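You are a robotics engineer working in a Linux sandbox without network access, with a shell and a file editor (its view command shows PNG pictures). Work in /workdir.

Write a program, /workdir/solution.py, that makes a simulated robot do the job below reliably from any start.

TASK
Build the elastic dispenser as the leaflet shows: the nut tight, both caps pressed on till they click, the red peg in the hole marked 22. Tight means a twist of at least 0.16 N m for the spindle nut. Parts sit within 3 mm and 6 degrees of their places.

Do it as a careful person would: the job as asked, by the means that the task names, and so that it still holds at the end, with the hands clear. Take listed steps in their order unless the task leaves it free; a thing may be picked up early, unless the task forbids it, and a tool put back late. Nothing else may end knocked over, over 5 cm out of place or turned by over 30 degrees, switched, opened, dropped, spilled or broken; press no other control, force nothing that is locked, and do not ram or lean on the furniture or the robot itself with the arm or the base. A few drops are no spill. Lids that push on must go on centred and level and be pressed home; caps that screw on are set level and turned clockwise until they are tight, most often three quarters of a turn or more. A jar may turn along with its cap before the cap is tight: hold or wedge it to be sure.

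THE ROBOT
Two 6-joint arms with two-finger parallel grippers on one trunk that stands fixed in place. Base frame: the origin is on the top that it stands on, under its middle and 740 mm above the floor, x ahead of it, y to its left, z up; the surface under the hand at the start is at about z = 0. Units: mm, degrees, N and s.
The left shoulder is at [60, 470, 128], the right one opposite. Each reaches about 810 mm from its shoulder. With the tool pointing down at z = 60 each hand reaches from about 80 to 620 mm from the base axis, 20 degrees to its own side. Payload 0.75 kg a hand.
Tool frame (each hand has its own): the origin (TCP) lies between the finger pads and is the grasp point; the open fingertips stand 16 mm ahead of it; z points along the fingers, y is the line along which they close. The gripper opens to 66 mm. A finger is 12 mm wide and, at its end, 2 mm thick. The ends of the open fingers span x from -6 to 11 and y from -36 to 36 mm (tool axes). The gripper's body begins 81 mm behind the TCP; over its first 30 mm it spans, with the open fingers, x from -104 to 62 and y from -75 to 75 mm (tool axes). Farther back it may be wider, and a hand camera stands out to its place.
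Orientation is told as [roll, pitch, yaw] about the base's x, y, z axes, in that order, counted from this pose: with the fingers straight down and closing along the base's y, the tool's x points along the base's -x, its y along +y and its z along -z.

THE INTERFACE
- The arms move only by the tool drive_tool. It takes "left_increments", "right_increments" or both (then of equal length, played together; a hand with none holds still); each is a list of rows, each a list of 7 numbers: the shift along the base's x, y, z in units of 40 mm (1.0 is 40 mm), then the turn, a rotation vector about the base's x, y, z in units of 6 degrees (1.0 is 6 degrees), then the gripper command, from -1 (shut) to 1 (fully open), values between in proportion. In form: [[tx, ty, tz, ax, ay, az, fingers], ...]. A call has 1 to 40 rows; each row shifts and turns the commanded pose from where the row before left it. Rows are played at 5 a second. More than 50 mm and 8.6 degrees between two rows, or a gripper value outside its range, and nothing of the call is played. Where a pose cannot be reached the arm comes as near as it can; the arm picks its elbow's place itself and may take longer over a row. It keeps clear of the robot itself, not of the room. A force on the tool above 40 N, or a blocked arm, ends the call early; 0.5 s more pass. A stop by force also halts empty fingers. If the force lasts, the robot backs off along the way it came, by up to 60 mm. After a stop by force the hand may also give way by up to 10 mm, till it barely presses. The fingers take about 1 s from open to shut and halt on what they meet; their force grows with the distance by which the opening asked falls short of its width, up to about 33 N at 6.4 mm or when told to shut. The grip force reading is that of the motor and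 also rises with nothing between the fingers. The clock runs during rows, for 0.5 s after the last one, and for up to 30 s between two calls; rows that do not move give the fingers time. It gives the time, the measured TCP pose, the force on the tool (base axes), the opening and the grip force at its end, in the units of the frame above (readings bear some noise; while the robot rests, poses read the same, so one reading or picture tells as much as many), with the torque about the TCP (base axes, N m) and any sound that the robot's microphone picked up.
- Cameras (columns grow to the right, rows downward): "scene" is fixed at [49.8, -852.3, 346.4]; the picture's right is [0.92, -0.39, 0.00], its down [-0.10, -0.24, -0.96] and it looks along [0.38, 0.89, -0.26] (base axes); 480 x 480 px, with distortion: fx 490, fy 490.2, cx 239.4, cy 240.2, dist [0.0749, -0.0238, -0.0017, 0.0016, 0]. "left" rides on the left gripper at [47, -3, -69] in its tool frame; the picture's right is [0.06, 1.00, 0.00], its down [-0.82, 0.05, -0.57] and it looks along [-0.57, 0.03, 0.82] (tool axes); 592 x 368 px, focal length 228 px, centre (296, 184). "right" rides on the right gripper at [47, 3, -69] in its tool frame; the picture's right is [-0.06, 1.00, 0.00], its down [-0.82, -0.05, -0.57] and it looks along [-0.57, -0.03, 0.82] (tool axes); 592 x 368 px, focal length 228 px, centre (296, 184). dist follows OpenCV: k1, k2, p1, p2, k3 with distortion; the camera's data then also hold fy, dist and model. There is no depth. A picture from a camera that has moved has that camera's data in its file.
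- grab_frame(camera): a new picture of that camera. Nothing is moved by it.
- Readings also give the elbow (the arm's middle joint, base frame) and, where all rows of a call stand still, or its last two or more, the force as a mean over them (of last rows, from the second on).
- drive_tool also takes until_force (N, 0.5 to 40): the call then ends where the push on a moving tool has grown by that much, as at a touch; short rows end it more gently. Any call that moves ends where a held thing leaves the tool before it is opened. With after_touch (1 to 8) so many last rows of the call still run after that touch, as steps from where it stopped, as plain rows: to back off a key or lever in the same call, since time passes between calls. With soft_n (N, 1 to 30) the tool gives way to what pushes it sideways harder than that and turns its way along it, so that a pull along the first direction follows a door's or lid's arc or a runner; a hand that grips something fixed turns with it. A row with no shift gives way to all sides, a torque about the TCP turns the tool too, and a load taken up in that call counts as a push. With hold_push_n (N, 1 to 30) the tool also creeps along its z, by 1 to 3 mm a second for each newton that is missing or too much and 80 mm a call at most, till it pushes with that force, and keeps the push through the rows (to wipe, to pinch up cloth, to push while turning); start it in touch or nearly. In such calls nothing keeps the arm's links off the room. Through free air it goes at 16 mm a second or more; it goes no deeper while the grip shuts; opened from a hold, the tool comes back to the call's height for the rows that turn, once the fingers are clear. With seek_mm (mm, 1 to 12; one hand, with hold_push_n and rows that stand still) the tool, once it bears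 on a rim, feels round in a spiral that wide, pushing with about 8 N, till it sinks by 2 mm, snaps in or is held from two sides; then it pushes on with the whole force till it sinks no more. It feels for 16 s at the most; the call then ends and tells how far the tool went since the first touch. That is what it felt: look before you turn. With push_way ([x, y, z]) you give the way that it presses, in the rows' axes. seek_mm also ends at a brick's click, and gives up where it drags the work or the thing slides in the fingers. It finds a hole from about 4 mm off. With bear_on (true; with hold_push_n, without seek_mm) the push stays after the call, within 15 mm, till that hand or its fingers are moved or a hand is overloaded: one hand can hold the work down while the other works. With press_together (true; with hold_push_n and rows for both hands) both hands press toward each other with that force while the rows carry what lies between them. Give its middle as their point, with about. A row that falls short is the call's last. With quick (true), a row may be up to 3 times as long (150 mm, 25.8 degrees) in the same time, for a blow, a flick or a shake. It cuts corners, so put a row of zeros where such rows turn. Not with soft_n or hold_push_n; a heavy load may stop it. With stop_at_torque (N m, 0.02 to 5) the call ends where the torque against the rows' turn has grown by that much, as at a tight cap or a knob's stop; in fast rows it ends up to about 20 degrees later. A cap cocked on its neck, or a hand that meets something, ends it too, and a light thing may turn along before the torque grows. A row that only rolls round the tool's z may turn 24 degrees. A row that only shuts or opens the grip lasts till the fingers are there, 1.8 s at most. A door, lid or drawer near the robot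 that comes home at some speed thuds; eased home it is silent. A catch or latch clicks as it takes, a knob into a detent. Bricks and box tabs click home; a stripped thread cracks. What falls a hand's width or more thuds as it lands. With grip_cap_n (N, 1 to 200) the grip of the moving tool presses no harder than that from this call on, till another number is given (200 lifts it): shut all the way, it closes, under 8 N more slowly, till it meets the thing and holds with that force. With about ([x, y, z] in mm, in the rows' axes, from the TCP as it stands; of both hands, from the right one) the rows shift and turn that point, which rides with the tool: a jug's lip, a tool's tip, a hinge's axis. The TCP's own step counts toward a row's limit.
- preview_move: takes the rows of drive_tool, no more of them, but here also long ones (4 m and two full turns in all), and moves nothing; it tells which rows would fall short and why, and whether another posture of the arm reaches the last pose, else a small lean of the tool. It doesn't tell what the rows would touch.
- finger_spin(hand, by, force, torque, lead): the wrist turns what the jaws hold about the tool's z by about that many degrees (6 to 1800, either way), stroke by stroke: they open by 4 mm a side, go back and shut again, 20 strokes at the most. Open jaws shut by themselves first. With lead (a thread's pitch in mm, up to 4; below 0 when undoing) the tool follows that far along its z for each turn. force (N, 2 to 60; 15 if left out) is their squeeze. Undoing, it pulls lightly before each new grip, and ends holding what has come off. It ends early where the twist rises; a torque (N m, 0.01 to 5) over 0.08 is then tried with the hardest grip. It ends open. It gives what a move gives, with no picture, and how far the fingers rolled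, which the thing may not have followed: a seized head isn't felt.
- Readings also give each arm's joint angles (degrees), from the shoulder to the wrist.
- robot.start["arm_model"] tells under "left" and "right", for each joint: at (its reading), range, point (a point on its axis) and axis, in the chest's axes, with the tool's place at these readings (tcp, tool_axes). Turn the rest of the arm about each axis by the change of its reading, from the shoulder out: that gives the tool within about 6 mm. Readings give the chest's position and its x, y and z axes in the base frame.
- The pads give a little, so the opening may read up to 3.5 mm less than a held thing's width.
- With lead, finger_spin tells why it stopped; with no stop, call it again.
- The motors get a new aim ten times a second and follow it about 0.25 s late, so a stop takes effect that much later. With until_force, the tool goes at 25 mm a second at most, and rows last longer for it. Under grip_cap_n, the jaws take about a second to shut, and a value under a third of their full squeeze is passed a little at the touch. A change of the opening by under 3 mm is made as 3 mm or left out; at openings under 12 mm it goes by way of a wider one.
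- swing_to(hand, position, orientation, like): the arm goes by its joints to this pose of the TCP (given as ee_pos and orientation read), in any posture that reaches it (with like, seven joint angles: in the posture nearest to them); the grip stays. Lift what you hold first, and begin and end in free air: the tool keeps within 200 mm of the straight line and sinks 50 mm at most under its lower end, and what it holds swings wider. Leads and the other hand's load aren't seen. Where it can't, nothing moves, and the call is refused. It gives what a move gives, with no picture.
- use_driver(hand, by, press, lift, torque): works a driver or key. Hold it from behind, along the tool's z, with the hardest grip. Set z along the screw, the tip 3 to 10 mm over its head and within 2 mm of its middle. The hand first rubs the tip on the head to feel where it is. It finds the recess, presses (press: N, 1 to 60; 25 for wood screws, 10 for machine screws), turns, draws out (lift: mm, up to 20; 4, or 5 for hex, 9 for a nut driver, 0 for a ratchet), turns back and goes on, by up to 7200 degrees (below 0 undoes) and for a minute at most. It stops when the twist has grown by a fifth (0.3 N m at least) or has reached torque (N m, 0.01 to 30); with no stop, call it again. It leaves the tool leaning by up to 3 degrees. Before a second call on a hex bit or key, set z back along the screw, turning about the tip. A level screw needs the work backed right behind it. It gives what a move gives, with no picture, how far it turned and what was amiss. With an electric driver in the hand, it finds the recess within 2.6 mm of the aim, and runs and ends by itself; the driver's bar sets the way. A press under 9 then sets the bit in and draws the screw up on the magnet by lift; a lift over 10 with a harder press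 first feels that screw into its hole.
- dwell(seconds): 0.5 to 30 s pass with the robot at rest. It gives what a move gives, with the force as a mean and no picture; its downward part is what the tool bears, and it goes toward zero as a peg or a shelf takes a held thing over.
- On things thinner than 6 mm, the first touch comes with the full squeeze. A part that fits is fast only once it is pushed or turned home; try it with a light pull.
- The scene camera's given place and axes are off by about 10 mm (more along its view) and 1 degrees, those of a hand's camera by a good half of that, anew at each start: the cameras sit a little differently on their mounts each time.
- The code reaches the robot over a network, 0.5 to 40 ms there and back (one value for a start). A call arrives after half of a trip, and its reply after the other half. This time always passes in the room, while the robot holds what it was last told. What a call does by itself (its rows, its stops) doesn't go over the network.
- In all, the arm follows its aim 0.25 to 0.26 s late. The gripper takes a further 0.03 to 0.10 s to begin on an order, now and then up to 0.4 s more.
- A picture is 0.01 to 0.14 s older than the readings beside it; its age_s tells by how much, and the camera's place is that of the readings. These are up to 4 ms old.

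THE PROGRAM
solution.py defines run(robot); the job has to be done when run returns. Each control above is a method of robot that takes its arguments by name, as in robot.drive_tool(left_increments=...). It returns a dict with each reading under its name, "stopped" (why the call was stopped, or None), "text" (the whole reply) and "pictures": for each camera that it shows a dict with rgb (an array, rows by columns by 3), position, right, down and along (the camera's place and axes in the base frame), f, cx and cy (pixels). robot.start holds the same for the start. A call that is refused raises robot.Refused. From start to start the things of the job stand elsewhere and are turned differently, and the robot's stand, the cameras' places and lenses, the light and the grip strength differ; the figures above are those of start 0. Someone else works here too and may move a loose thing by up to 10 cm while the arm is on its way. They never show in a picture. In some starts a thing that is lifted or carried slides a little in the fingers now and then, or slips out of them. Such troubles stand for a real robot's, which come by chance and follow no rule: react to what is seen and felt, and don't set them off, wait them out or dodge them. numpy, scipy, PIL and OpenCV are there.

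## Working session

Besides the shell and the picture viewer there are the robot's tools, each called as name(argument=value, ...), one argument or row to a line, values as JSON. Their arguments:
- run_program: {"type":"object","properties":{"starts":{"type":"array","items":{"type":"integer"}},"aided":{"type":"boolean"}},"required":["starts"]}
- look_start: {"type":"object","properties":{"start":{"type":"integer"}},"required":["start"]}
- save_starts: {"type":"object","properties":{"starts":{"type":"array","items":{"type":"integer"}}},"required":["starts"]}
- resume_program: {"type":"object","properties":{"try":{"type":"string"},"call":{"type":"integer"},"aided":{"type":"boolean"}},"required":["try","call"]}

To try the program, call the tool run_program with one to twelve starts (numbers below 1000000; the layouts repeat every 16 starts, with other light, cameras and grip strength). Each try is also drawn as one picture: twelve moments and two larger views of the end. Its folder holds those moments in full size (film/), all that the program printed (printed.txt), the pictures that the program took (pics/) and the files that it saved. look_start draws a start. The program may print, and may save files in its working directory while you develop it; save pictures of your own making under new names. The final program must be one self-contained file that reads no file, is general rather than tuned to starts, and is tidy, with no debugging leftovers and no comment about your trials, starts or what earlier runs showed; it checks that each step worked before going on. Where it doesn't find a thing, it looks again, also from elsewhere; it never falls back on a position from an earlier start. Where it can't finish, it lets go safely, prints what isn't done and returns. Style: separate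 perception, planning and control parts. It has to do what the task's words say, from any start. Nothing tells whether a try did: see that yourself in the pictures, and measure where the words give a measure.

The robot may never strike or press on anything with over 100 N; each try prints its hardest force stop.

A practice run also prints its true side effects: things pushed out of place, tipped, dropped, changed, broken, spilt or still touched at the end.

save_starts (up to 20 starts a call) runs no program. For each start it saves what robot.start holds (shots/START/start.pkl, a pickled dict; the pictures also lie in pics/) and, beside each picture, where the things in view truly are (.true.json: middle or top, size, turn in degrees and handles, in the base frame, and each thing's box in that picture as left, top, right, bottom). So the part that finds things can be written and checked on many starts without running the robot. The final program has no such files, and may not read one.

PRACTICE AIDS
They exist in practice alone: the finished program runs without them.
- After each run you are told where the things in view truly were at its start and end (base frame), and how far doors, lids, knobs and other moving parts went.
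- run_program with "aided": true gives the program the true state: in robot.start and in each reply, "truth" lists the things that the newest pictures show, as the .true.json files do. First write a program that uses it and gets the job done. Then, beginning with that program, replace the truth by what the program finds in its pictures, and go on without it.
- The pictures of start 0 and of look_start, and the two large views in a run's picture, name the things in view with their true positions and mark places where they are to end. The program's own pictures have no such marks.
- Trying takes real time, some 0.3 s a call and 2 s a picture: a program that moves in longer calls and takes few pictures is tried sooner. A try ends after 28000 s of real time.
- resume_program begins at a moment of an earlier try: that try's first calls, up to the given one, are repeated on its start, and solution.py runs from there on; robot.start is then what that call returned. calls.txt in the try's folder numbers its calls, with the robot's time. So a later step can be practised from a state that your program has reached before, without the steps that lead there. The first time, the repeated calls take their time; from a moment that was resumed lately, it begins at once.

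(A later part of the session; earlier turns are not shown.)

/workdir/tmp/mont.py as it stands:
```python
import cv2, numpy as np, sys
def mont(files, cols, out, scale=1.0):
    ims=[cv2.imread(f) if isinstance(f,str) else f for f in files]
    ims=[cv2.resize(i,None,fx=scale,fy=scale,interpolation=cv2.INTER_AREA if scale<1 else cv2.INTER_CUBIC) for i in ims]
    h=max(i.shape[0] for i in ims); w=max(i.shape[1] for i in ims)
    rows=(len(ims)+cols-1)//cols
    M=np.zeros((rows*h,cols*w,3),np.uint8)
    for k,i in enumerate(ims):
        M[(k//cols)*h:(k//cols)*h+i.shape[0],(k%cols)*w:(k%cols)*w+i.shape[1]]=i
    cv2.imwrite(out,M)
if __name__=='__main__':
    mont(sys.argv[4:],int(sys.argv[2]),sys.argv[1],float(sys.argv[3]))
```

run_program(
  starts=[0],
)

```text
start 0: the program ran to its end; ended at 14 s after 13 calls; force stops 0; side effects: none; picture: runs/002_start0/film.png
truly, at the start (base frame, mm): dispenser base middle [354.0, 21.0, 49.0], turned -90.0 degrees; brake washer middle [494.0, 156.0, 23.0], turned -90.0 degrees; reel turntable middle [203.0, 261.0, 33.0], turned 77.0 degrees; elastic roll middle [498.0, 324.0, 29.0], turned -114.0 degrees; reel cover middle [456.0, -335.0, 22.0], turned 14.0 degrees; guide roller middle [486.0, -175.0, 24.0], turned -4.0 degrees; guide roller middle [426.0, 208.0, 24.0], turned -87.0 degrees; guide roller middle [478.0, -132.0, 24.0], turned -94.0 degrees; bridge plate middle [255.0, -233.0, 27.0], turned -90.0 degrees; length peg middle [529.0, 70.0, 30.0], turned -141.0 degrees; spindle nut middle [378.0, -206.0, 20.0], turned -179.0 degrees; pin cap middle [312.0, -338.0, 21.0], turned 111.0 degrees; pin cap middle [320.0, -242.0, 21.0], turned -32.0 degrees; dispenser kit board middle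 [479.0, 21.0, 14.0], turned -90.0 degrees; red scrunchie middle [360.0, 464.0, 14.0], its own corners [[337.0, 480.0, 14.0], [340.0, 444.0, 13.0], [384.0, 446.0, 13.0], [383.0, 480.0, 14.0]], 71% lying open; dispenser leaflet middle [662.0, 20.0, 145.0], turned -90.0 degrees
truly, at the end (base frame, mm): dispenser base middle [354.0, 21.0, 49.0], turned -90.0 degrees; brake washer middle [494.0, 156.0, 23.0], turned -90.0 degrees; reel turntable middle [203.0, 261.0, 33.0], turned 77.0 degrees; elastic roll middle [498.0, 324.0, 29.0], turned -114.0 degrees; reel cover middle [456.0, -335.0, 22.0], turned 14.0 degrees; guide roller middle [486.0, -175.0, 24.0], turned -4.0 degrees; guide roller middle [426.0, 208.0, 24.0], turned -87.0 degrees; guide roller middle [478.0, -132.0, 24.0], turned -94.0 degrees; bridge plate middle [255.0, -233.0, 27.0], turned -90.0 degrees; length peg middle [529.0, 70.0, 30.0], turned -141.0 degrees; spindle nut middle [378.0, -206.0, 20.0], turned -179.0 degrees; pin cap middle [312.0, -338.0, 21.0], turned 111.0 degrees; pin cap middle [320.0, -242.0, 21.0], turned -32.0 degrees; dispenser kit board middle [479.0, 21.0, 14.0], turned -90.0 degrees; dispenser leaflet middle [662.0, 20.0, 145.0], turned -90.0 degrees; teal scrunchie middle [235.0, -408.0, 14.0], its own corners [[222.0, -383.0, 15.0], [211.0, -425.0, 13.0], [255.0, -428.0, 13.0], [248.0, -382.0, 14.0]], 71% lying open
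w: [188.0, 218.1, 244.9]
left hand out of reach, approached as far as the arm can: row 4 (row 4: the arm is stretched; short by 22.0 mm and 0.0 degrees)
right_ee_pos: [298.9, -299.0, 253.2]
right_orientation: [0.3, 0.2, 0.0]
right_contact_force: [0.6, 0.9, 1.0]
right_wrist_torque: [-0.04, -0.02, -0.03]
right_width: 65.9
right_finger_force: 0.1
right_joint angles: [35.4, -12.2, 0.0, 98.6, 0.4, 93.7, 35.4]
right_elbow: [56.2, -472.9, 433.9]
left joints allow a turn about the tool's z of: [230.0, -120.0]
chest position: [0.1, 0.2, 127.9]
chest axes: [[1.0, 0.0, 0.0], [0.0, 1.0, 0.0], [0.0, 0.0, 1.0]] ['stopped', 'text', 'clock', 'left_ee_pos', 'left_orientation', 'left_contact_force', 'left_wrist_torque', 'left_width', 'left_finger_force', 'left_joint angles', 'left_elbow', 'left hand out of reach, approached as far as the arm can', 'right_ee_pos', 'right_orientation', 'right_contact_force', 'right_wrist_torque', 'right_width', 'right_finger_force', 'right_joint angles', 'right_elbow', "left joints allow a turn about the tool's z of", 'chest position', 'chest axes', 'pictures'] dict_keys([])
taken ['stopped', 'text', 'taken', 'pictures']
clock: 13.9
left_ee_pos: [425.2, -34.1, 83.7]
left_orientation: [2.5, -44.1, -2.2]
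left_contact_force: [2.4, -5.2, -0.7]
left_mean force: [2.38, -5.27, -0.7]
left_wrist_torque: [-0.02, 0.04, 0.06]
left_width: 65.9
left_finger_force: 0.1
left_joint angles: [66.0, 47.5, 0.0, 53.9, -44.6, 66.0, 79.0]
left_elbow: [166.1, 230.9, 287.0]
right_ee_pos: [298.9, -299.1, 253.2]
right_orientation: [0.3, 0.2, 0.0]
right_contact_force: [1.3, 1.8, 0.4]
right_mean force: [1.23, 0.98, 0.47]
right_wrist_torque: [-0.03, 0.01, -0.04]
right_width: 65.9
right_finger_force: 0.0
right_joint angles: [35.4, -12.2, 0.0, 98.6, 0.4, 93.7, 35.4]
right_elbow: [56.2, -472.9, 433.9]
left joints allow a turn about the tool's z of: [250.0, -90.0]
chest position: [0.1, 0.2, 127.9]
chest axes: [[1.0, 0.0, 0.0], [0.0, 1.0, 0.0], [0.0, 0.0, 1.0]] ['stopped', 'text', 'clock', 'left_ee_pos', 'left_orientation', 'left_contact_force', 'left_mean force', 'left_wrist_torque', 'left_width', 'left_finger_force', 'left_joint angles', 'left_elbow', 'right_ee_pos', 'right_orientation', 'right_contact_force', 'right_mean force', 'right_wrist_torque', 'right_width', 'right_finger_force', 'right_joint angles', 'right_elbow', "left joints allow a turn about the tool's z of", 'chest position', 'chest axes', 'pictures'] dict_keys([])
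taken ['stopped', 'text', 'taken', 'pictures']
```

look_start(
  start=7,
)

```text
clock: 0.0
left_ee_pos: [318.7, 153.1, 234.9]
left_orientation: [1.0, 0.8, -0.3]
left_contact_force: [-0.2, 0.7, -0.1]
left_wrist_torque: [0.01, 0.01, -0.05]
left_width: 66.0
left_finger_force: 0.0
left_joint angles: [50.8, 10.7, 0.0, 74.9, 0.0, 95.7, 50.4]
left_elbow: [132.0, 381.1, 412.0]
right_ee_pos: [334.5, -110.3, 234.7]
right_orientation: [-0.8, 0.7, 0.5]
right_contact_force: [0.2, -0.1, -0.1]
right_wrist_torque: [-0.02, 0.04, 0.02]
right_width: 66.0
right_finger_force: 0.1
right_joint angles: [52.6, 20.3, 0.0, 61.0, 0.1, 99.9, 52.1]
right_elbow: [156.9, -343.0, 389.1]
chest position: [-0.2, 0.1, 128.0]
chest axes: [[1.0, -0.0002, 0.0], [0.0002, 1.0, 0.0], [0.0, 0.0, 1.0]]
pictures: runs/003_start7/pics/000_scene.png, runs/003_start7/pics/000_right.png, runs/003_start7/pics/000_left.png
```

```bash
cd /workdir; ls -R runs; cat runs/002_start0/calls.txt | cut -c1-200; grep -E "left_ee_pos|left_orient" runs/002_start0/printed.txt
```

```text
runs:
002_start0
003_start7

runs/002_start0:
calls.txt
film
film.png
pics
printed.txt
solution.py

runs/002_start0/film:
00_0s.png
01_0s.png
02_5s.png
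03_5s.png
04_5s.png
05_5s.png
06_11s.png
07_11s.png
08_11s.png
09_11s.png
10_14s.png
11_14s.png

runs/002_start0/pics:
000_left.json
000_left.png
000_right.json
000_right.png
000_scene.json
000_scene.png
003_left.json
003_left.png
006_left.json
006_left.png
008_left.json
008_left.png
011_left.json
011_left.png
013_left.json
013_left.png
015_left.json
015_left.png

runs/003_start7:
pics

runs/003_start7/pics:
000_left.json
000_left.png
000_right.json
000_right.png
000_scene.json
000_scene.png
1 2.5 s drive_tool
2 5.0 s drive_tool
3 5.0 s grab_frame
4 6.8 s drive_tool
5 6.8 s grab_frame
6 8.9 s drive_tool
7 9.0 s grab_frame
8 10.7 s drive_tool
9 10.8 s grab_frame
10 12.1 s drive_tool
11 12.2 s grab_frame
12 13.9 s drive_tool
13 13.9 s grab_frame
left_ee_pos: [310.3, 169.6, 234.6]
left_orientation: [0.9, 0.8, -0.2]
chest axes: [[1.0, 0.0, 0.0], [0.0, 1.0, 0.0], [0.0, 0.0, 1.0]] ['stopped', 'text', 'clock', 'left_ee_pos', 'left_orientation', 'left_contact_force', 'left_mean force', 'left_wrist_torque', 'left_width', 'left_finger_force', 'left_joint angles', 'left_elbow', 'right_ee_pos', 'right_orientation', 'right_contact_force', 'right_mean force', 'right_wrist_torque', 'right_width', 'right_finger_force', 'right_joint angles', 'right_elbow', "right joints allow a turn about the tool's z of", 'chest position', 'chest axes', 'pictures'] dict_keys([])
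left_ee_pos: [467.7, 147.3, 251.7]
left_orientation: [-0.1, -44.7, -1.0]
chest axes: [[1.0, 0.0, 0.0], [0.0, 1.0, 0.0], [0.0, 0.0, 1.0]] ['stopped', 'text', 'clock', 'left_ee_pos', 'left_orientation', 'left_contact_force', 'left_mean force', 'left_wrist_torque', 'left_width', 'left_finger_force', 'left_joint angles', 'left_elbow', 'right_ee_pos', 'right_orientation', 'right_contact_force', 'right_mean force', 'right_wrist_torque', 'right_width', 'right_finger_force', 'right_joint angles', 'right_elbow', "left joints allow a turn about the tool's z of", 'chest position', 'chest axes', 'pictures'] dict_keys([])
left_ee_pos: [440.3, 153.1, 151.9]
left_orientation: [-0.1, -44.9, -0.3]
chest axes: [[1.0, 0.0, 0.0], [0.0, 1.0, 0.0], [0.0, 0.0, 1.0]] ['stopped', 'text', 'clock', 'left_ee_pos', 'left_orientation', 'left_contact_force', 'left_mean force', 'left_wrist_torque', 'left_width', 'left_finger_force', 'left_joint angles', 'left_elbow', 'right_ee_pos', 'right_orientation', 'right_contact_force', 'right_mean force', 'right_wrist_torque', 'right_width', 'right_finger_force', 'right_joint angles', 'right_elbow', "left joints allow a turn about the tool's z of", 'chest position', 'chest axes', 'pictures'] dict_keys([])
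left_ee_pos: [471.5, 20.5, 245.3]
left_orientation: [0.7, -44.6, -0.8]
chest axes: [[1.0, 0.0, 0.0], [0.0, 1.0, 0.0], [0.0, 0.0, 1.0]] ['stopped', 'text', 'clock', 'left_ee_pos', 'left_orientation', 'left_contact_force', 'left_mean force', 'left_wrist_torque', 'left_width', 'left_finger_force', 'left_joint angles', 'left_elbow', 'right_ee_pos', 'right_orientation', 'right_contact_force', 'right_mean force', 'right_wrist_torque', 'right_width', 'right_finger_force', 'right_joint angles', 'right_elbow', "left joints allow a turn about the tool's z of", 'chest position', 'chest axes', 'pictures'] dict_keys([])
left_ee_pos: [440.8, 21.7, 134.4]
left_orientation: [2.1, -44.1, -2.0]
chest axes: [[1.0, 0.0, 0.0], [0.0, 1.0, 0.0], [0.0, 0.0, 1.0]] ['stopped', 'text', 'clock', 'left_ee_pos', 'left_orientation', 'left_contact_force', 'left_mean force', 'left_wrist_torque', 'left_width', 'left_finger_force', 'left_joint angles', 'left_elbow', 'right_ee_pos', 'right_orientation', 'right_contact_force', 'right_mean force', 'right_wrist_torque', 'right_width', 'right_finger_force', 'right_joint angles', 'right_elbow', "left joints allow a turn about the tool's z of", 'chest position', 'chest axes', 'pictures'] dict_keys([])
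left_ee_pos: [456.8, -36.1, 198.1]
left_orientation: [0.7, -44.8, -0.9]
chest axes: [[1.0, 0.0, 0.0], [0.0, 1.0, 0.0], [0.0, 0.0, 1.0]] ['stopped', 'text', 'clock', 'left_ee_pos', 'left_orientation', 'left_contact_force', 'left_wrist_torque', 'left_width', 'left_finger_force', 'left_joint angles', 'left_elbow', 'left hand out of reach, approached as far as the arm can', 'right_ee_pos', 'right_orientation', 'right_contact_force', 'right_wrist_torque', 'right_width', 'right_finger_force', 'right_joint angles', 'right_elbow', "left joints allow a turn about the tool's z of", 'chest position', 'chest axes', 'pictures'] dict_keys([])
left_ee_pos: [425.2, -34.1, 83.7]
left_orientation: [2.5, -44.1, -2.2]
chest axes: [[1.0, 0.0, 0.0], [0.0, 1.0, 0.0], [0.0, 0.0, 1.0]] ['stopped', 'text', 'clock', 'left_ee_pos', 'left_orientation', 'left_contact_force', 'left_mean force', 'left_wrist_torque', 'left_width', 'left_finger_force', 'left_joint angles', 'left_elbow', 'right_ee_pos', 'right_orientation', 'right_contact_force', 'right_mean force', 'right_wrist_torque', 'right_width', 'right_finger_force', 'right_joint angles', 'right_elbow', "left joints allow a turn about the tool's z of", 'chest position', 'chest axes', 'pictures'] dict_keys([])
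```

View /workdir/runs/002_start0/film.png

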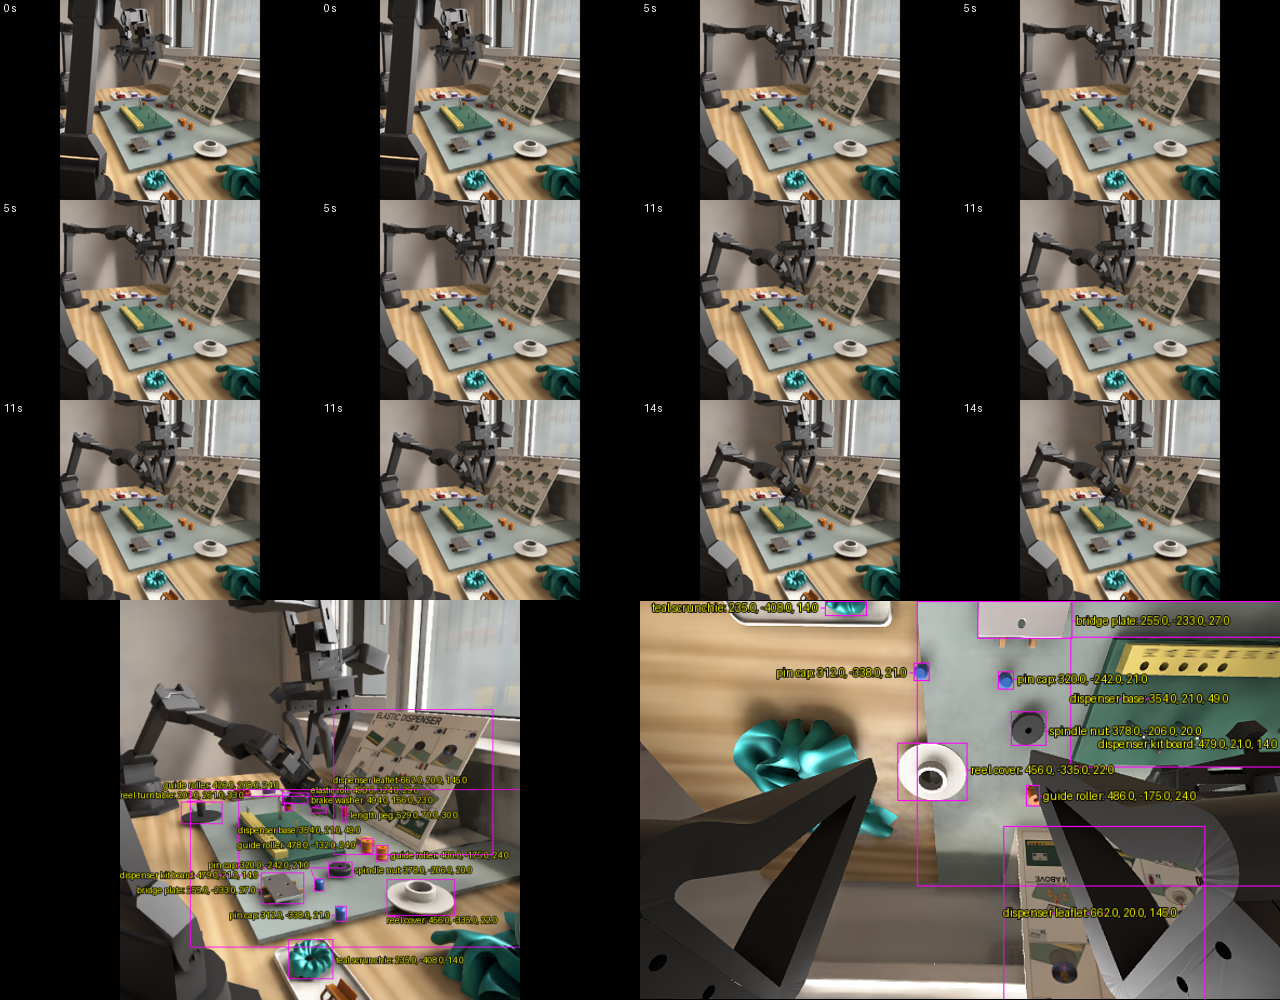

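```bash
cd /workdir; python3 - <<'E'
import cv2,sys
sys.path.insert(0,'tmp')
from mont import mont
ims=[cv2.rotate(cv2.imread(f'runs/002_start0/pics/{n:03d}_left.png'),cv2.ROTATE_180) for n in (3,6,8,11,13,15)]
mont(ims,2,'tmp/m.png',1.7)
E
```

```text
(no output)
```

View /workdir/tmp/m.png

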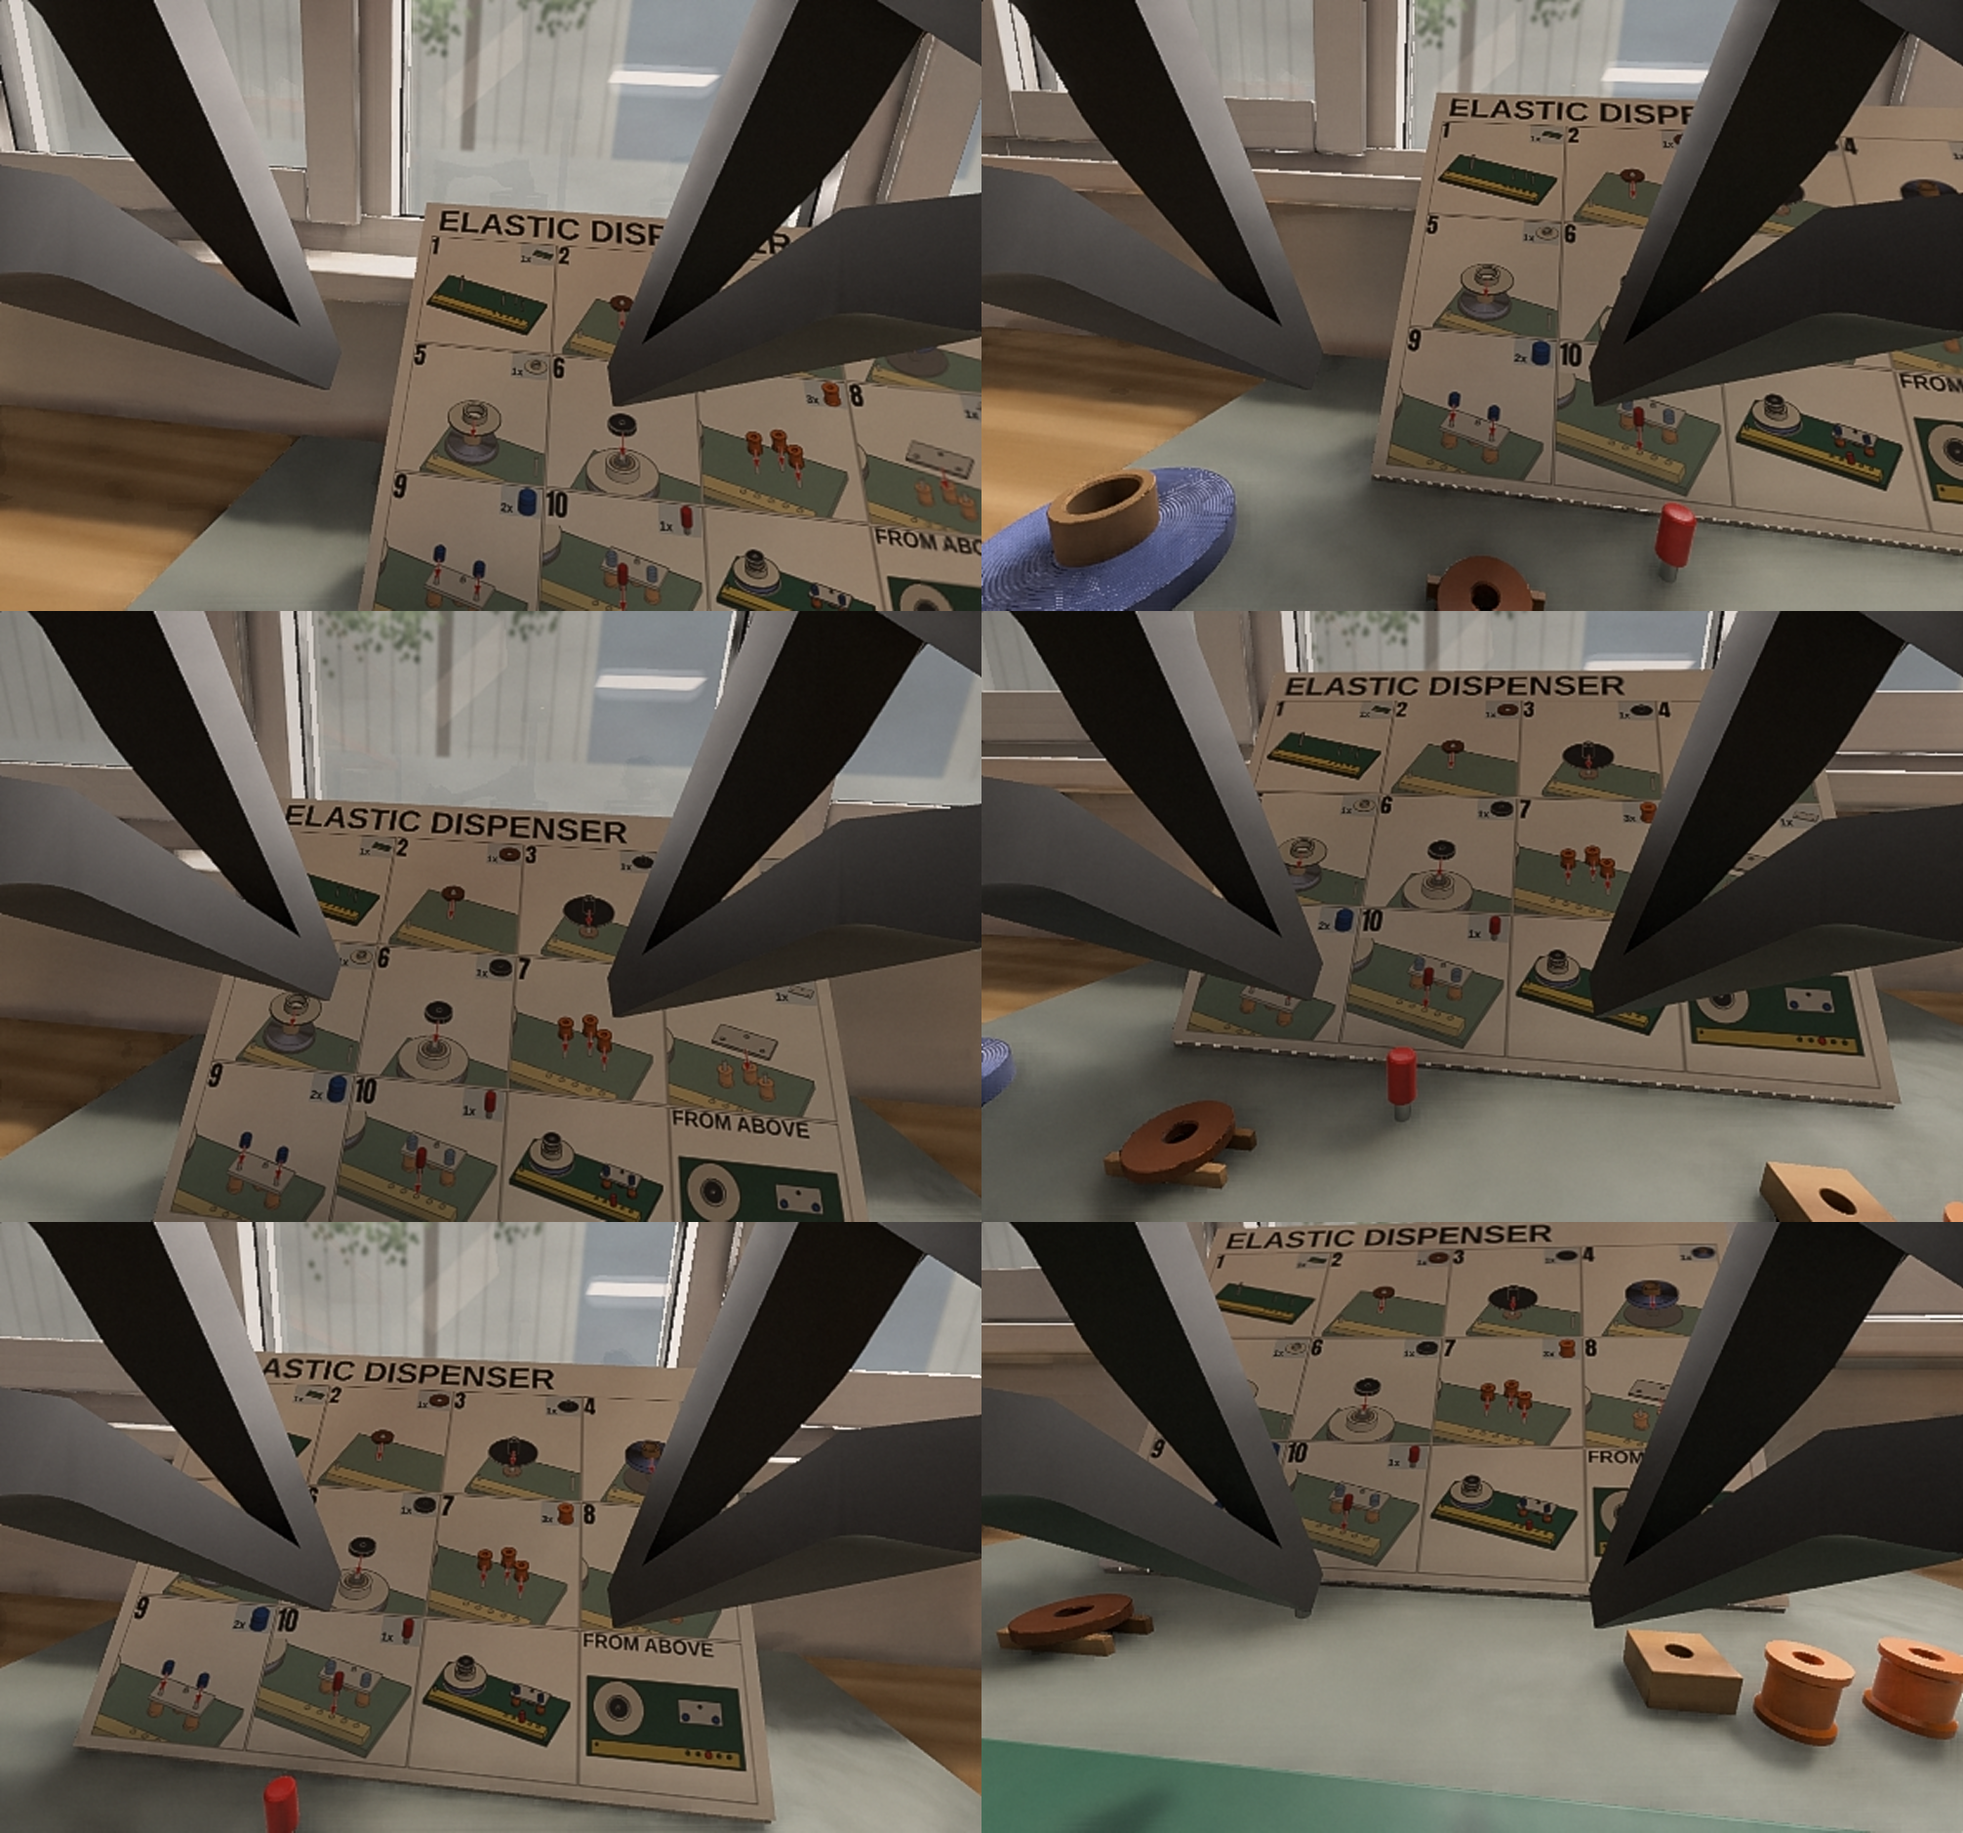

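```bash
cd /workdir; python3 - <<'E'
import json,pickle,numpy as np,collections
from scipy.spatial.transform import Rotation as Rot
np.set_printoptions(precision=3,suppress=True,linewidth=160)
S=collections.defaultdict(set)
for s in range(16):
    for c in ('scene','left','right'):
        for x in json.load(open(f'shots/{s}/pics/000_{c}.true.json'))['things']:
            S[x['name']].add((tuple(x.get('size',())),))
            if x.get('tilt') and c=='scene': print(s,x['name'],x['centre'],x['tilt'],x['foot_top_z'])
    d=pickle.load(open(f'shots/{s}/start.pkl','rb'))
    out=[]
    for h in('left','right'):
        p=d['pictures'][h]; R=Rot.from_euler('xyz',d[h+'_orientation'],degrees=True).as_matrix()@np.diag([-1,1,-1])
        out+= [p['f'],p['cx'],p['cy'],R.T@(p['position']-d[h+'_ee_pos']),R.T@p['along'], 'dist' in p]
    print(s,*out, d['arm_model']['left']['point'][0], d['chest position'])
for k,v in S.items(): print(k,v)
E
python3 tmp/mont.py tmp/m.png 3 1 $(for i in 1 2 3 4 5 6 7 9 12 13 14 15; do echo shots/$i/pics/000_right.png; done)
```

```text
0 227.5 296.0 184.0 [ 47.034  -4.17  -69.505] [-0.574  0.033  0.818] False 227.5 296.0 184.0 [ 46.517   2.531 -67.799] [-0.574 -0.035  0.818] False [60.0, 470.0, -48.0] [0.1, 0.2, 127.9]
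1 pin cap [371.0, -365.0, 9.0] 180 [0.0, 17.0]
1 227.5 296.0 184.0 [ 48.147  -3.638 -69.309] [-0.575  0.034  0.818] False 227.5 296.0 184.0 [ 46.938   2.519 -67.725] [-0.575 -0.036  0.817] False [60.0, 470.0, -48.0] [-0.0, 0.0, 127.9]
2 227.5 296.0 184.0 [ 46.238  -4.005 -69.442] [-0.572  0.034  0.819] False 227.5 296.0 184.0 [ 46.624   2.882 -67.309] [-0.573 -0.034  0.819] False [60.0, 470.0, -48.0] [0.0, -0.0, 127.9]
3 reel turntable [179.0, 309.0, 30.0] 11 [-3.0, 63.0]
3 227.5 296.0 184.0 [ 47.72   -3.736 -69.498] [-0.573  0.036  0.819] False 227.5 296.0 184.0 [ 46.798   2.286 -67.596] [-0.573 -0.033  0.819] False [60.0, 470.0, -48.0] [0.1, -0.0, 127.9]
4 pin cap [312.0, -360.0, 9.0] 180 [0.0, 17.0]
4 227.5 296.0 184.0 [ 48.159  -2.178 -69.177] [-0.575  0.035  0.818] False 227.5 296.0 184.0 [ 47.537   2.308 -67.618] [-0.575 -0.034  0.818] False [60.0, 470.0, -48.0] [0.1, 0.1, 128.0]
5 spindle nut [358.0, -450.0, 10.0] 18 [-6.0, 27.0]
5 227.5 296.0 184.0 [ 48.303  -2.28  -69.361] [-0.574  0.034  0.818] False 227.5 296.0 184.0 [ 47.451   2.535 -67.593] [-0.574 -0.035  0.818] False [60.0, 470.0, -48.0] [-0.1, 0.1, 127.9]
6 reel cover [421.0, -341.0, 20.0] 12 [-1.0, 42.0]
6 227.5 296.0 184.0 [ 46.753  -1.856 -68.992] [-0.575  0.035  0.818] False 227.5 296.0 184.0 [ 47.119   3.539 -67.821] [-0.573 -0.034  0.818] False [60.0, 470.0, -48.0] [-0.0, 0.1, 128.1]
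7 227.5 296.0 184.0 [ 44.022  -2.256 -67.041] [-0.575  0.035  0.818] False 227.5 296.0 184.0 [ 47.093   3.361 -67.583] [-0.574 -0.034  0.818] False [60.0, 470.0, -48.0] [-0.2, 0.1, 128.0]
8 227.5 296.0 184.0 [ 48.312  -2.939 -69.167] [-0.575  0.035  0.818] False 227.5 296.0 184.0 [ 47.268   2.346 -67.641] [-0.575 -0.033  0.818] False [60.0, 470.0, -48.0] [-0.2, -0.0, 127.9]
9 reel turntable [180.0, 239.0, 30.0] 11 [-1.0, 61.0]
9 227.5 296.0 184.0 [ 48.632  -2.936 -69.573] [-0.574  0.036  0.818] False 227.5 296.0 184.0 [ 46.164   2.166 -65.662] [-0.574 -0.033  0.818] False [60.0, 470.0, -48.0] [-0.1, 0.0, 128.1]
10 227.5 296.0 184.0 [ 47.14   -4.634 -69.24 ] [-0.573  0.034  0.819] False 227.5 296.0 184.0 [ 46.449   2.395 -67.519] [-0.572 -0.034  0.819] False [60.0, 470.0, -48.0] [-0.1, 0.1, 128.0]
11 227.5 296.0 184.0 [ 47.321  -2.626 -67.609] [-0.575  0.036  0.818] False 227.5 296.0 184.0 [ 47.443   2.283 -67.402] [-0.575 -0.034  0.817] False [60.0, 470.0, -48.0] [0.0, -0.0, 128.1]
12 reel turntable [190.0, 269.0, 32.0] 14 [-4.0, 67.0]
12 227.5 296.0 184.0 [ 47.751  -3.858 -69.118] [-0.575  0.035  0.817] False 227.5 296.0 184.0 [ 47.043   2.566 -67.324] [-0.576 -0.034  0.817] False [60.0, 470.0, -48.0] [0.1, -0.0, 128.0]
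13 227.5 296.0 184.0 [ 48.748  -2.423 -69.379] [-0.574  0.032  0.818] False 227.5 296.0 184.0 [ 47.541   2.168 -67.304] [-0.574 -0.037  0.818] False [60.0, 470.0, -48.0] [-0.2, 0.2, 127.8]
14 227.5 296.0 184.0 [ 48.242  -4.438 -69.321] [-0.574  0.033  0.818] False 227.5 296.0 184.0 [ 46.787   2.182 -67.351] [-0.574 -0.037  0.818] False [60.0, 470.0, -48.0] [-0.1, -0.1, 128.0]
15 227.5 296.0 184.0 [ 45.397  -3.182 -69.302] [-0.573  0.034  0.819] False 227.5 296.0 184.0 [ 46.612   3.337 -67.381] [-0.573 -0.035  0.819] False [60.0, 470.0, -48.0] [0.2, -0.0, 127.9]
dispenser base {((310.0, 150.0, 74.0),)}
brake washer {((38.0, 38.0, 6.0),)}
reel turntable {((104.0, 104.0, 41.0),)}
elastic roll {((94.0, 94.0, 34.0),)}
reel cover {((104.0, 104.0, 20.0),)}
guide roller {((21.0, 21.0, 24.0),)}
bridge plate {((86.0, 44.0, 5.0),)}
length peg {((14.0, 14.0, 36.0),)}
spindle nut {((42.0, 42.0, 16.0),)}
pin cap {((15.0, 15.0, 17.0),)}
dispenser kit board {((720.0, 580.0, 27.0),)}
red scrunchie {((),)}
dispenser leaflet {((420.0, 193.0, 265.0),)}
teal scrunchie {((),)}
ribbon reel {((46.0, 46.0, 22.0),)}
small dish {((170.0, 75.0, 10.0),)}
```

View /workdir/tmp/m.png

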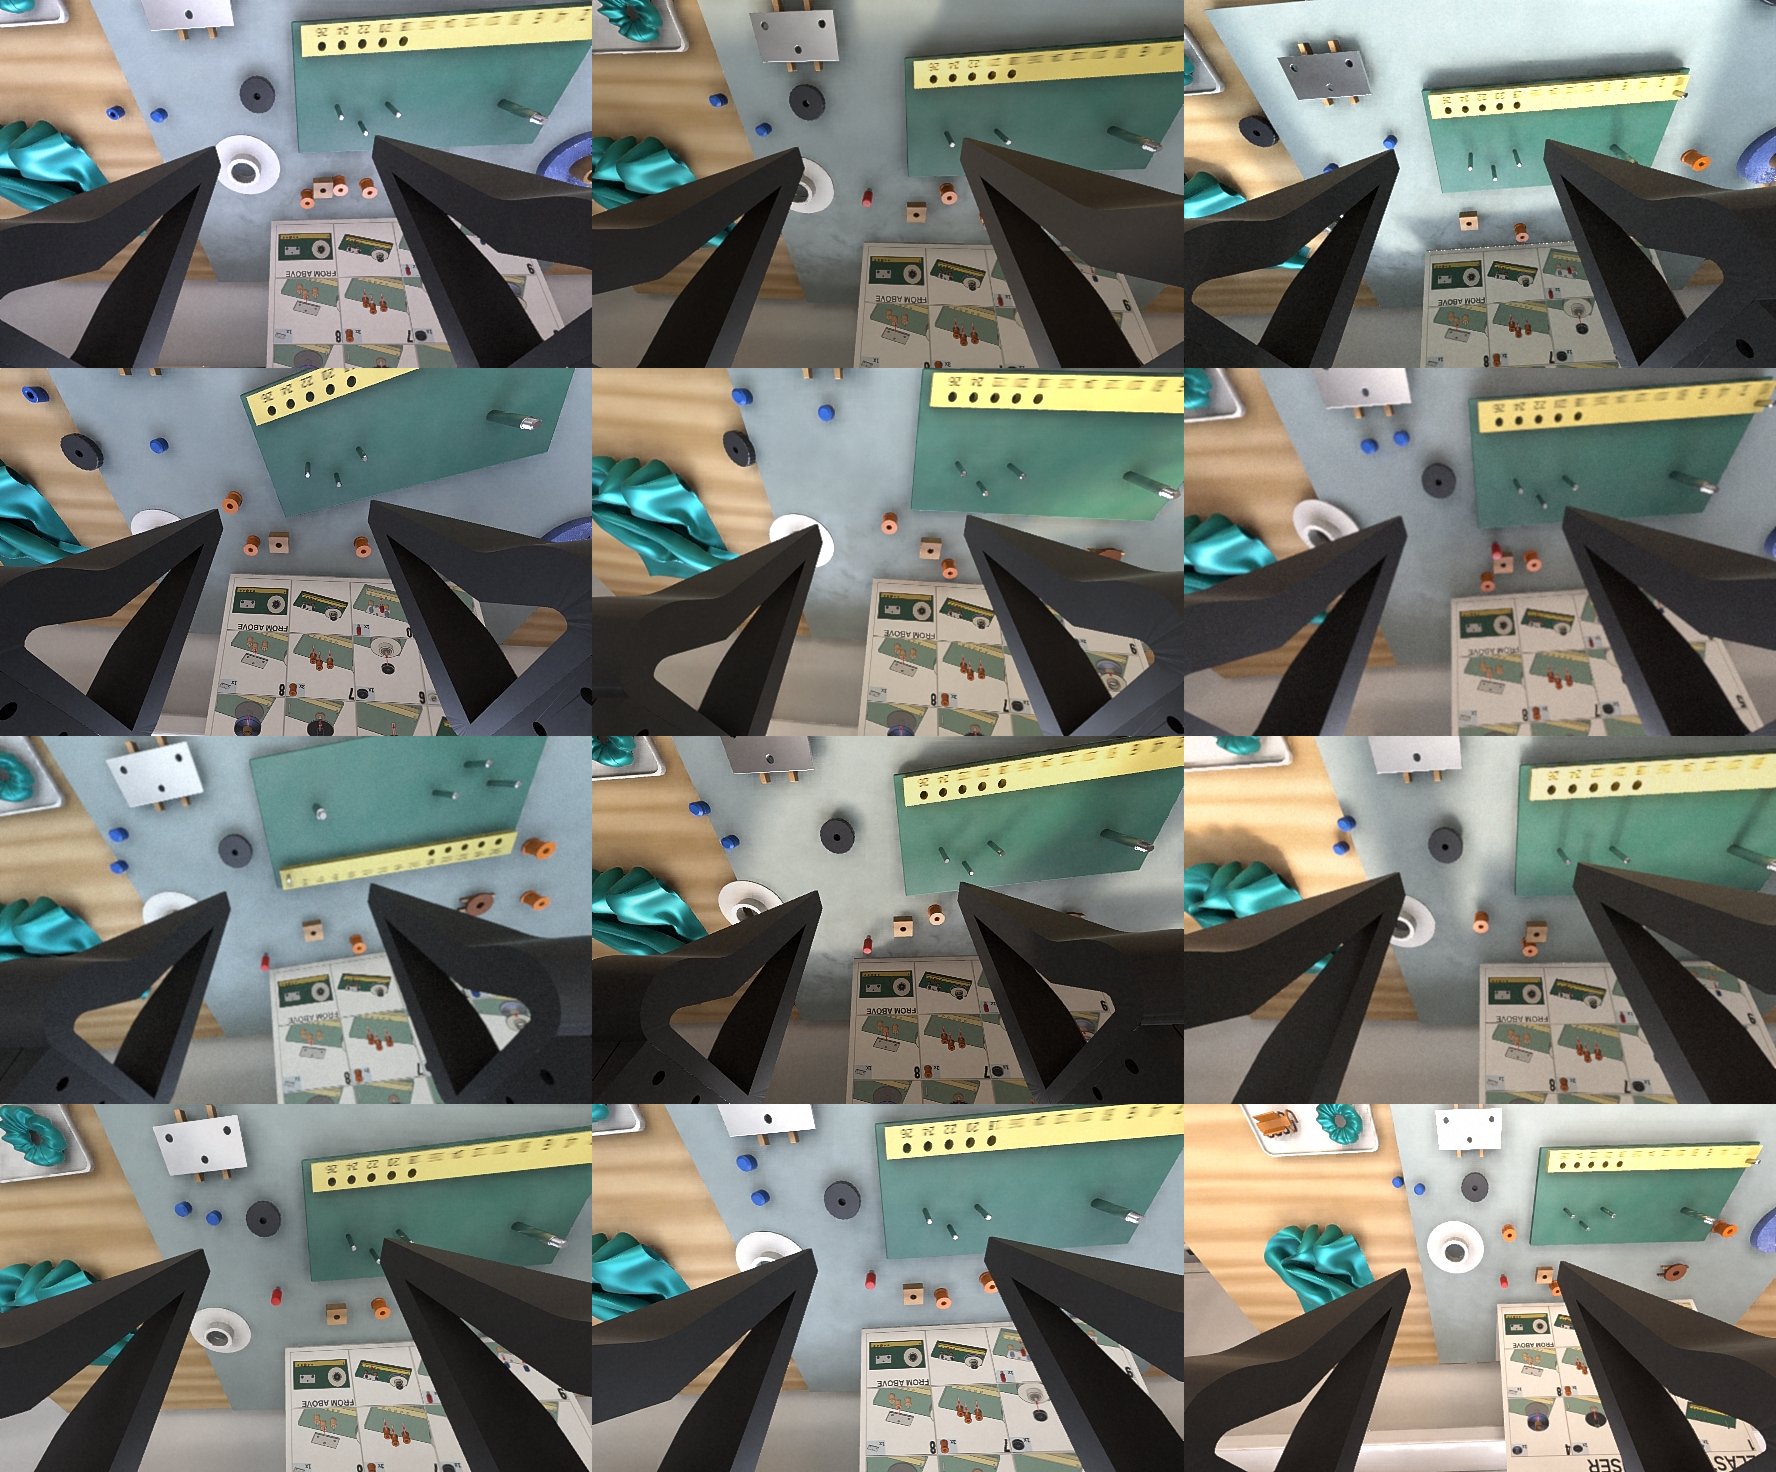

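```bash
cd /workdir; cat > solution.py <<'E'
import numpy as np, cv2, pickle, os
from scipy.spatial.transform import Rotation as Rot
R0=np.diag([-1.,1,-1])
SH={'left':np.array([60,470.]),'right':np.array([60,-470.])}
def toolR(yaw,tilt,roll=0):
    return Rot.from_euler('xyz',[roll,-tilt,yaw],degrees=True)
def run(robot):
    print(os.getcwd(), os.path.exists('/workdir/tmp/mont.py'), os.cpu_count())
    st=robot.start; LOG=[]
    cmd={h:[np.array(st[h+'_ee_pos']),Rot.from_euler('xyz',st[h+'_orientation'],degrees=True)] for h in('left','right')}
    last={'r':st}
    def show(tag,h,r):
        last['r']=r
        e=(Rot.from_euler('xyz',r[h+'_orientation'],degrees=True)*cmd[h][1].inv()).as_rotvec(degrees=True)
        print(tag,h[0],'t',r['clock'],'cmd',cmd[h][0].round(1),'err',(r[h+'_ee_pos']-cmd[h][0]).round(1),e.round(1),'F',r[h+'_contact_force'],r['stopped'] or '')
    def go(h,p,R,g=1,tag='go',still=2):
        p=np.array(p,float)
        d=p-cmd[h][0]; w=(R*cmd[h][1].inv()).as_rotvec(degrees=True)
        n=int(max(np.linalg.norm(d)/30,np.linalg.norm(w)/6))+1
        rows=[list(d/n/40)+list(w/n/6)+[g]]*n+[[0]*6+[g]]*still
        r=robot.drive_tool(**{h+'_increments':rows})
        cmd[h]=[p,R]; show(tag,h,r)
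        return r
    def rad(h,p): d=np.array(p[:2])-SH[h]; return np.degrees(np.arctan2(d[1],d[0]))
    def pic(h):
        r=robot.grab_frame(camera=h); LOG.append((h,{k:v for k,v in last['r'].items() if k!='pictures'},r['pictures'][h]))
    go('left',[200,300,250],toolR(0,0))
    h='right'
    p=np.array([340,-70,130.]); R=toolR(rad(h,p),20)
    go(h,p,R)
    for i in range(3): go(h,p,R,tag='still')
    for ax in range(3):
        for s in (1,1,1,1,1,1,-1,-1,-1,-1,-1,-1,-1,-1):
            p=p+np.eye(3)[ax]*s; go(h,p,R,tag=f'step{ax} {s}',still=0)
    for p,dy,t in [([340,-70,130],0,20),([340,-70,100],-50,0),([300,-60,100],0,0),([300,-60,90],-40,0),([330,-10,130],0,20),([330,30,150],0,30),([330,-60,200],0,0),([320,-20,220],-50,0),([380,-120,110],40,0),([260,-190,70],0,0),([230,-240,70],-50,0),([330,-230,60],0,0),([430,-320,80],0,0),([470,-150,80],0,20)]:
        go(h,p,toolR(rad(h,p)+dy,t)); pic(h)
    go('right',[200,-300,250],toolR(0,0))
    h='left'
    for p,dy,t in [([350,130,150],0,0),([350,130,130],0,20),([320,120,130],50,0),([300,100,200],50,0),([300,40,120],0,10),([300,40,200],40,0),([350,20,130],0,25),([280,160,100],0,0),([210,280,110],0,0),([480,330,100],0,0),([480,170,80],0,10),([500,100,100],0,25),([420,215,70],0,0)]:
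        go(h,p,toolR(rad(h,p)+dy,t)); pic(h)
    pickle.dump(LOG,open('log.pkl','wb'))
E
```

```text
(no output)
```

run_program(
  starts=[0],
)

```text
start 0: the program ran to its end; ended at 105 s after 102 calls; force stops 0; side effects: none; picture: runs/004_start0/film.png
truly, at the start (base frame, mm): dispenser base middle [354.0, 21.0, 49.0], turned -90.0 degrees; brake washer middle [494.0, 156.0, 23.0], turned -90.0 degrees; reel turntable middle [203.0, 261.0, 33.0], turned 77.0 degrees; elastic roll middle [498.0, 324.0, 29.0], turned -114.0 degrees; reel cover middle [456.0, -335.0, 22.0], turned 14.0 degrees; guide roller middle [486.0, -175.0, 24.0], turned -4.0 degrees; guide roller middle [426.0, 208.0, 24.0], turned -87.0 degrees; guide roller middle [478.0, -132.0, 24.0], turned -94.0 degrees; bridge plate middle [255.0, -233.0, 27.0], turned -90.0 degrees; length peg middle [529.0, 70.0, 30.0], turned -141.0 degrees; spindle nut middle [378.0, -206.0, 20.0], turned -179.0 degrees; pin cap middle [312.0, -338.0, 21.0], turned 111.0 degrees; pin cap middle [320.0, -242.0, 21.0], turned -32.0 degrees; dispenser kit board middle [479.0, 21.0, 14.0], turned -90.0 degrees; red scrunchie middle [360.0, 464.0, 14.0], its own corners [[337.0, 480.0, 14.0], [340.0, 444.0, 13.0], [384.0, 446.0, 13.0], [383.0, 480.0, 14.0]], 71% lying open; dispenser leaflet middle [662.0, 20.0, 145.0], turned -90.0 degrees
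truly, at the end (base frame, mm): dispenser base middle [354.0, 21.0, 49.0], turned -90.0 degrees; brake washer middle [494.0, 156.0, 23.0], turned -90.0 degrees; reel turntable middle [203.0, 261.0, 33.0], turned 77.0 degrees; elastic roll middle [498.0, 324.0, 29.0], turned -114.0 degrees; reel cover middle [456.0, -335.0, 22.0], turned 14.0 degrees; guide roller middle [486.0, -175.0, 24.0], turned -4.0 degrees; guide roller middle [426.0, 208.0, 24.0], turned -87.0 degrees; guide roller middle [478.0, -132.0, 24.0], turned -94.0 degrees; bridge plate middle [255.0, -233.0, 27.0], turned -90.0 degrees; length peg middle [529.0, 70.0, 30.0], turned -141.0 degrees; spindle nut middle [378.0, -206.0, 20.0], turned -179.0 degrees; pin cap middle [312.0, -338.0, 21.0], turned 111.0 degrees; pin cap middle [320.0, -242.0, 21.0], turned -32.0 degrees; dispenser kit board middle [479.0, 21.0, 14.0], turned -90.0 degrees; ribbon reel middle [450.0, 464.0, 15.0], turned -90.0 degrees; red scrunchie middle [360.0, 464.0, 14.0], its own corners [[337.0, 480.0, 14.0], [340.0, 444.0, 13.0], [384.0, 446.0, 13.0], [383.0, 480.0, 14.0]], 71% lying open
.4, -1.4, -0.8] 
go r t 43.2 cmd [340. -70. 100.] err [-4.6 -3.4  2. ] [0.  0.  0.5] F [-2.2, -3.5, -0.3] 
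go r t 46.2 cmd [300. -60. 100.] err [-0.1 -3.2 -5.8] [-0.7  1.6 -0.7] F [1.6, 3.3, -0.2] 
go r t 48.5 cmd [300. -60.  90.] err [ 0.  -4.2 -3.5] [-0.5  0.9 -0.1] F [2.0, 2.9, 0.3] 
go r t 51.1 cmd [330. -10. 130.] err [ -3.6  -5.  -12.7] [-1.4  2.2 -0.1] F [0.6, 0.3, -1.1] 
go r t 52.5 cmd [330.  30. 150.] err [-0.4 -5.8 -8.6] [-0.8  1.8  0.2] F [1.0, -0.4, 0.9] 
go r t 54.6 cmd [330. -60. 200.] err [-2.5 -2.3  1.4] [0.2 1.4 0.1] F [-2.8, -3.7, -0.9] 
go r t 57.2 cmd [320. -20. 220.] err [ 1.8 -3.   1.6] [ 0.3 -0.   0. ] F [-3.6, -4.9, -2.0] 
go r t 60.8 cmd [ 380. -120.  110.] err [-2.2 -1.5 -6. ] [-0.8  2.4 -0.2] F [2.5, 3.1, -0.4] 
go r t 62.9 cmd [ 260. -190.   70.] err [-0.5 -4.   2.1] [-0.1  1.6 -0.2] F [1.5, 1.2, -0.7] 
go r t 65.7 cmd [ 230. -240.   70.] err [-0.5 -3.9  3.7] [ 0.3  0.  -0.1] F [1.2, 1.6, -1.1] 
go r t 68.1 cmd [ 330. -230.   60.] err [-4.7 -4.9  4.5] [ 0.6  1.2 -0.2] F [-2.6, -1.2, -0.7] 
go r t 70.0 cmd [ 430. -320.   80.] err [-3.7 -4.5  2.6] [1.1 0.9 0.1] F [-1.7, -1.5, 0.4] 
go r t 72.2 cmd [ 470. -150.   80.] err [-3.2 -7.  -0.2] [0.4 1.3 0.1] F [-1.5, -1.3, 0.3] 
go r t 75.6 cmd [ 200. -300.  250.] err [ 1.3 -3.2  4.5] [ 0.4 -0.2 -0.1] F [0.1, 0.3, 0.2] 
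go l t 78.3 cmd [350. 130. 150.] err [-0.8  3.8  0.8] [-0.1  1.1  0.7] F [-2.0, 3.3, 0.2] 
go l t 80.1 cmd [350. 130. 130.] err [-0.8  1.  -4.6] [ 0.3  1.4 -0.4] F [2.0, -1.6, -0.1] 
go l t 82.9 cmd [320. 120. 130.] err [0.5 4.5 0.7] [ 0.2  0.1 -0. ] F [-2.0, 2.6, -0.6] 
go l t 84.4 cmd [300. 100. 200.] err [ 1.2  2.6 -3.7] [0.4 0.3 0.1] F [-1.2, 1.3, -1.8] 
go l t 87.4 cmd [300.  40. 120.] err [3.2 2.6 3.3] [-0.5  0.7  0.3] F [0.0, 0.7, 1.1] 
go l t 89.8 cmd [300.  40. 200.] err [ 0.7  1.9 -2. ] [ 0.1  0.2 -0.4] F [-1.8, 3.8, -0.8] 
go l t 92.3 cmd [350.  20. 130.] err [ -2.3   0.2 -11.9] [ 0.8  1.3 -0.3] F [2.3, -3.8, -0.8] 
go l t 94.5 cmd [280. 160. 100.] err [-2.6 -0.6 -3. ] [ 0.   1.4 -0.4] F [1.6, -2.7, -0.6] 
go l t 96.5 cmd [210. 280. 110.] err [-1.2 -0.3  3.6] [-0.4  0.8  0. ] F [1.1, -1.8, -0.6] 
go l t 99.5 cmd [480. 330. 100.] err [-5.1 -0.4 -1.5] [-0.9  0.6 -0.6] F [-3.6, 1.0, -0.5] 
go l t 101.6 cmd [480. 170.  80.] err [-3.6  3.3 -1.7] [-0.4  1.3  0.2] F [-2.9, 2.0, -0.8] 
go l t 103.2 cmd [500. 100. 100.] err [-0.9  3.9 -2.1] [-0.5  1.1 -0. ] F [-0.2, 0.8, 0.2] 
go l t 105.2 cmd [420. 215.  70.] err [-3.  -0.8 -5.9] [-0.3  1.3 -0.5] F [3.4, -2.5, -1.1]
```

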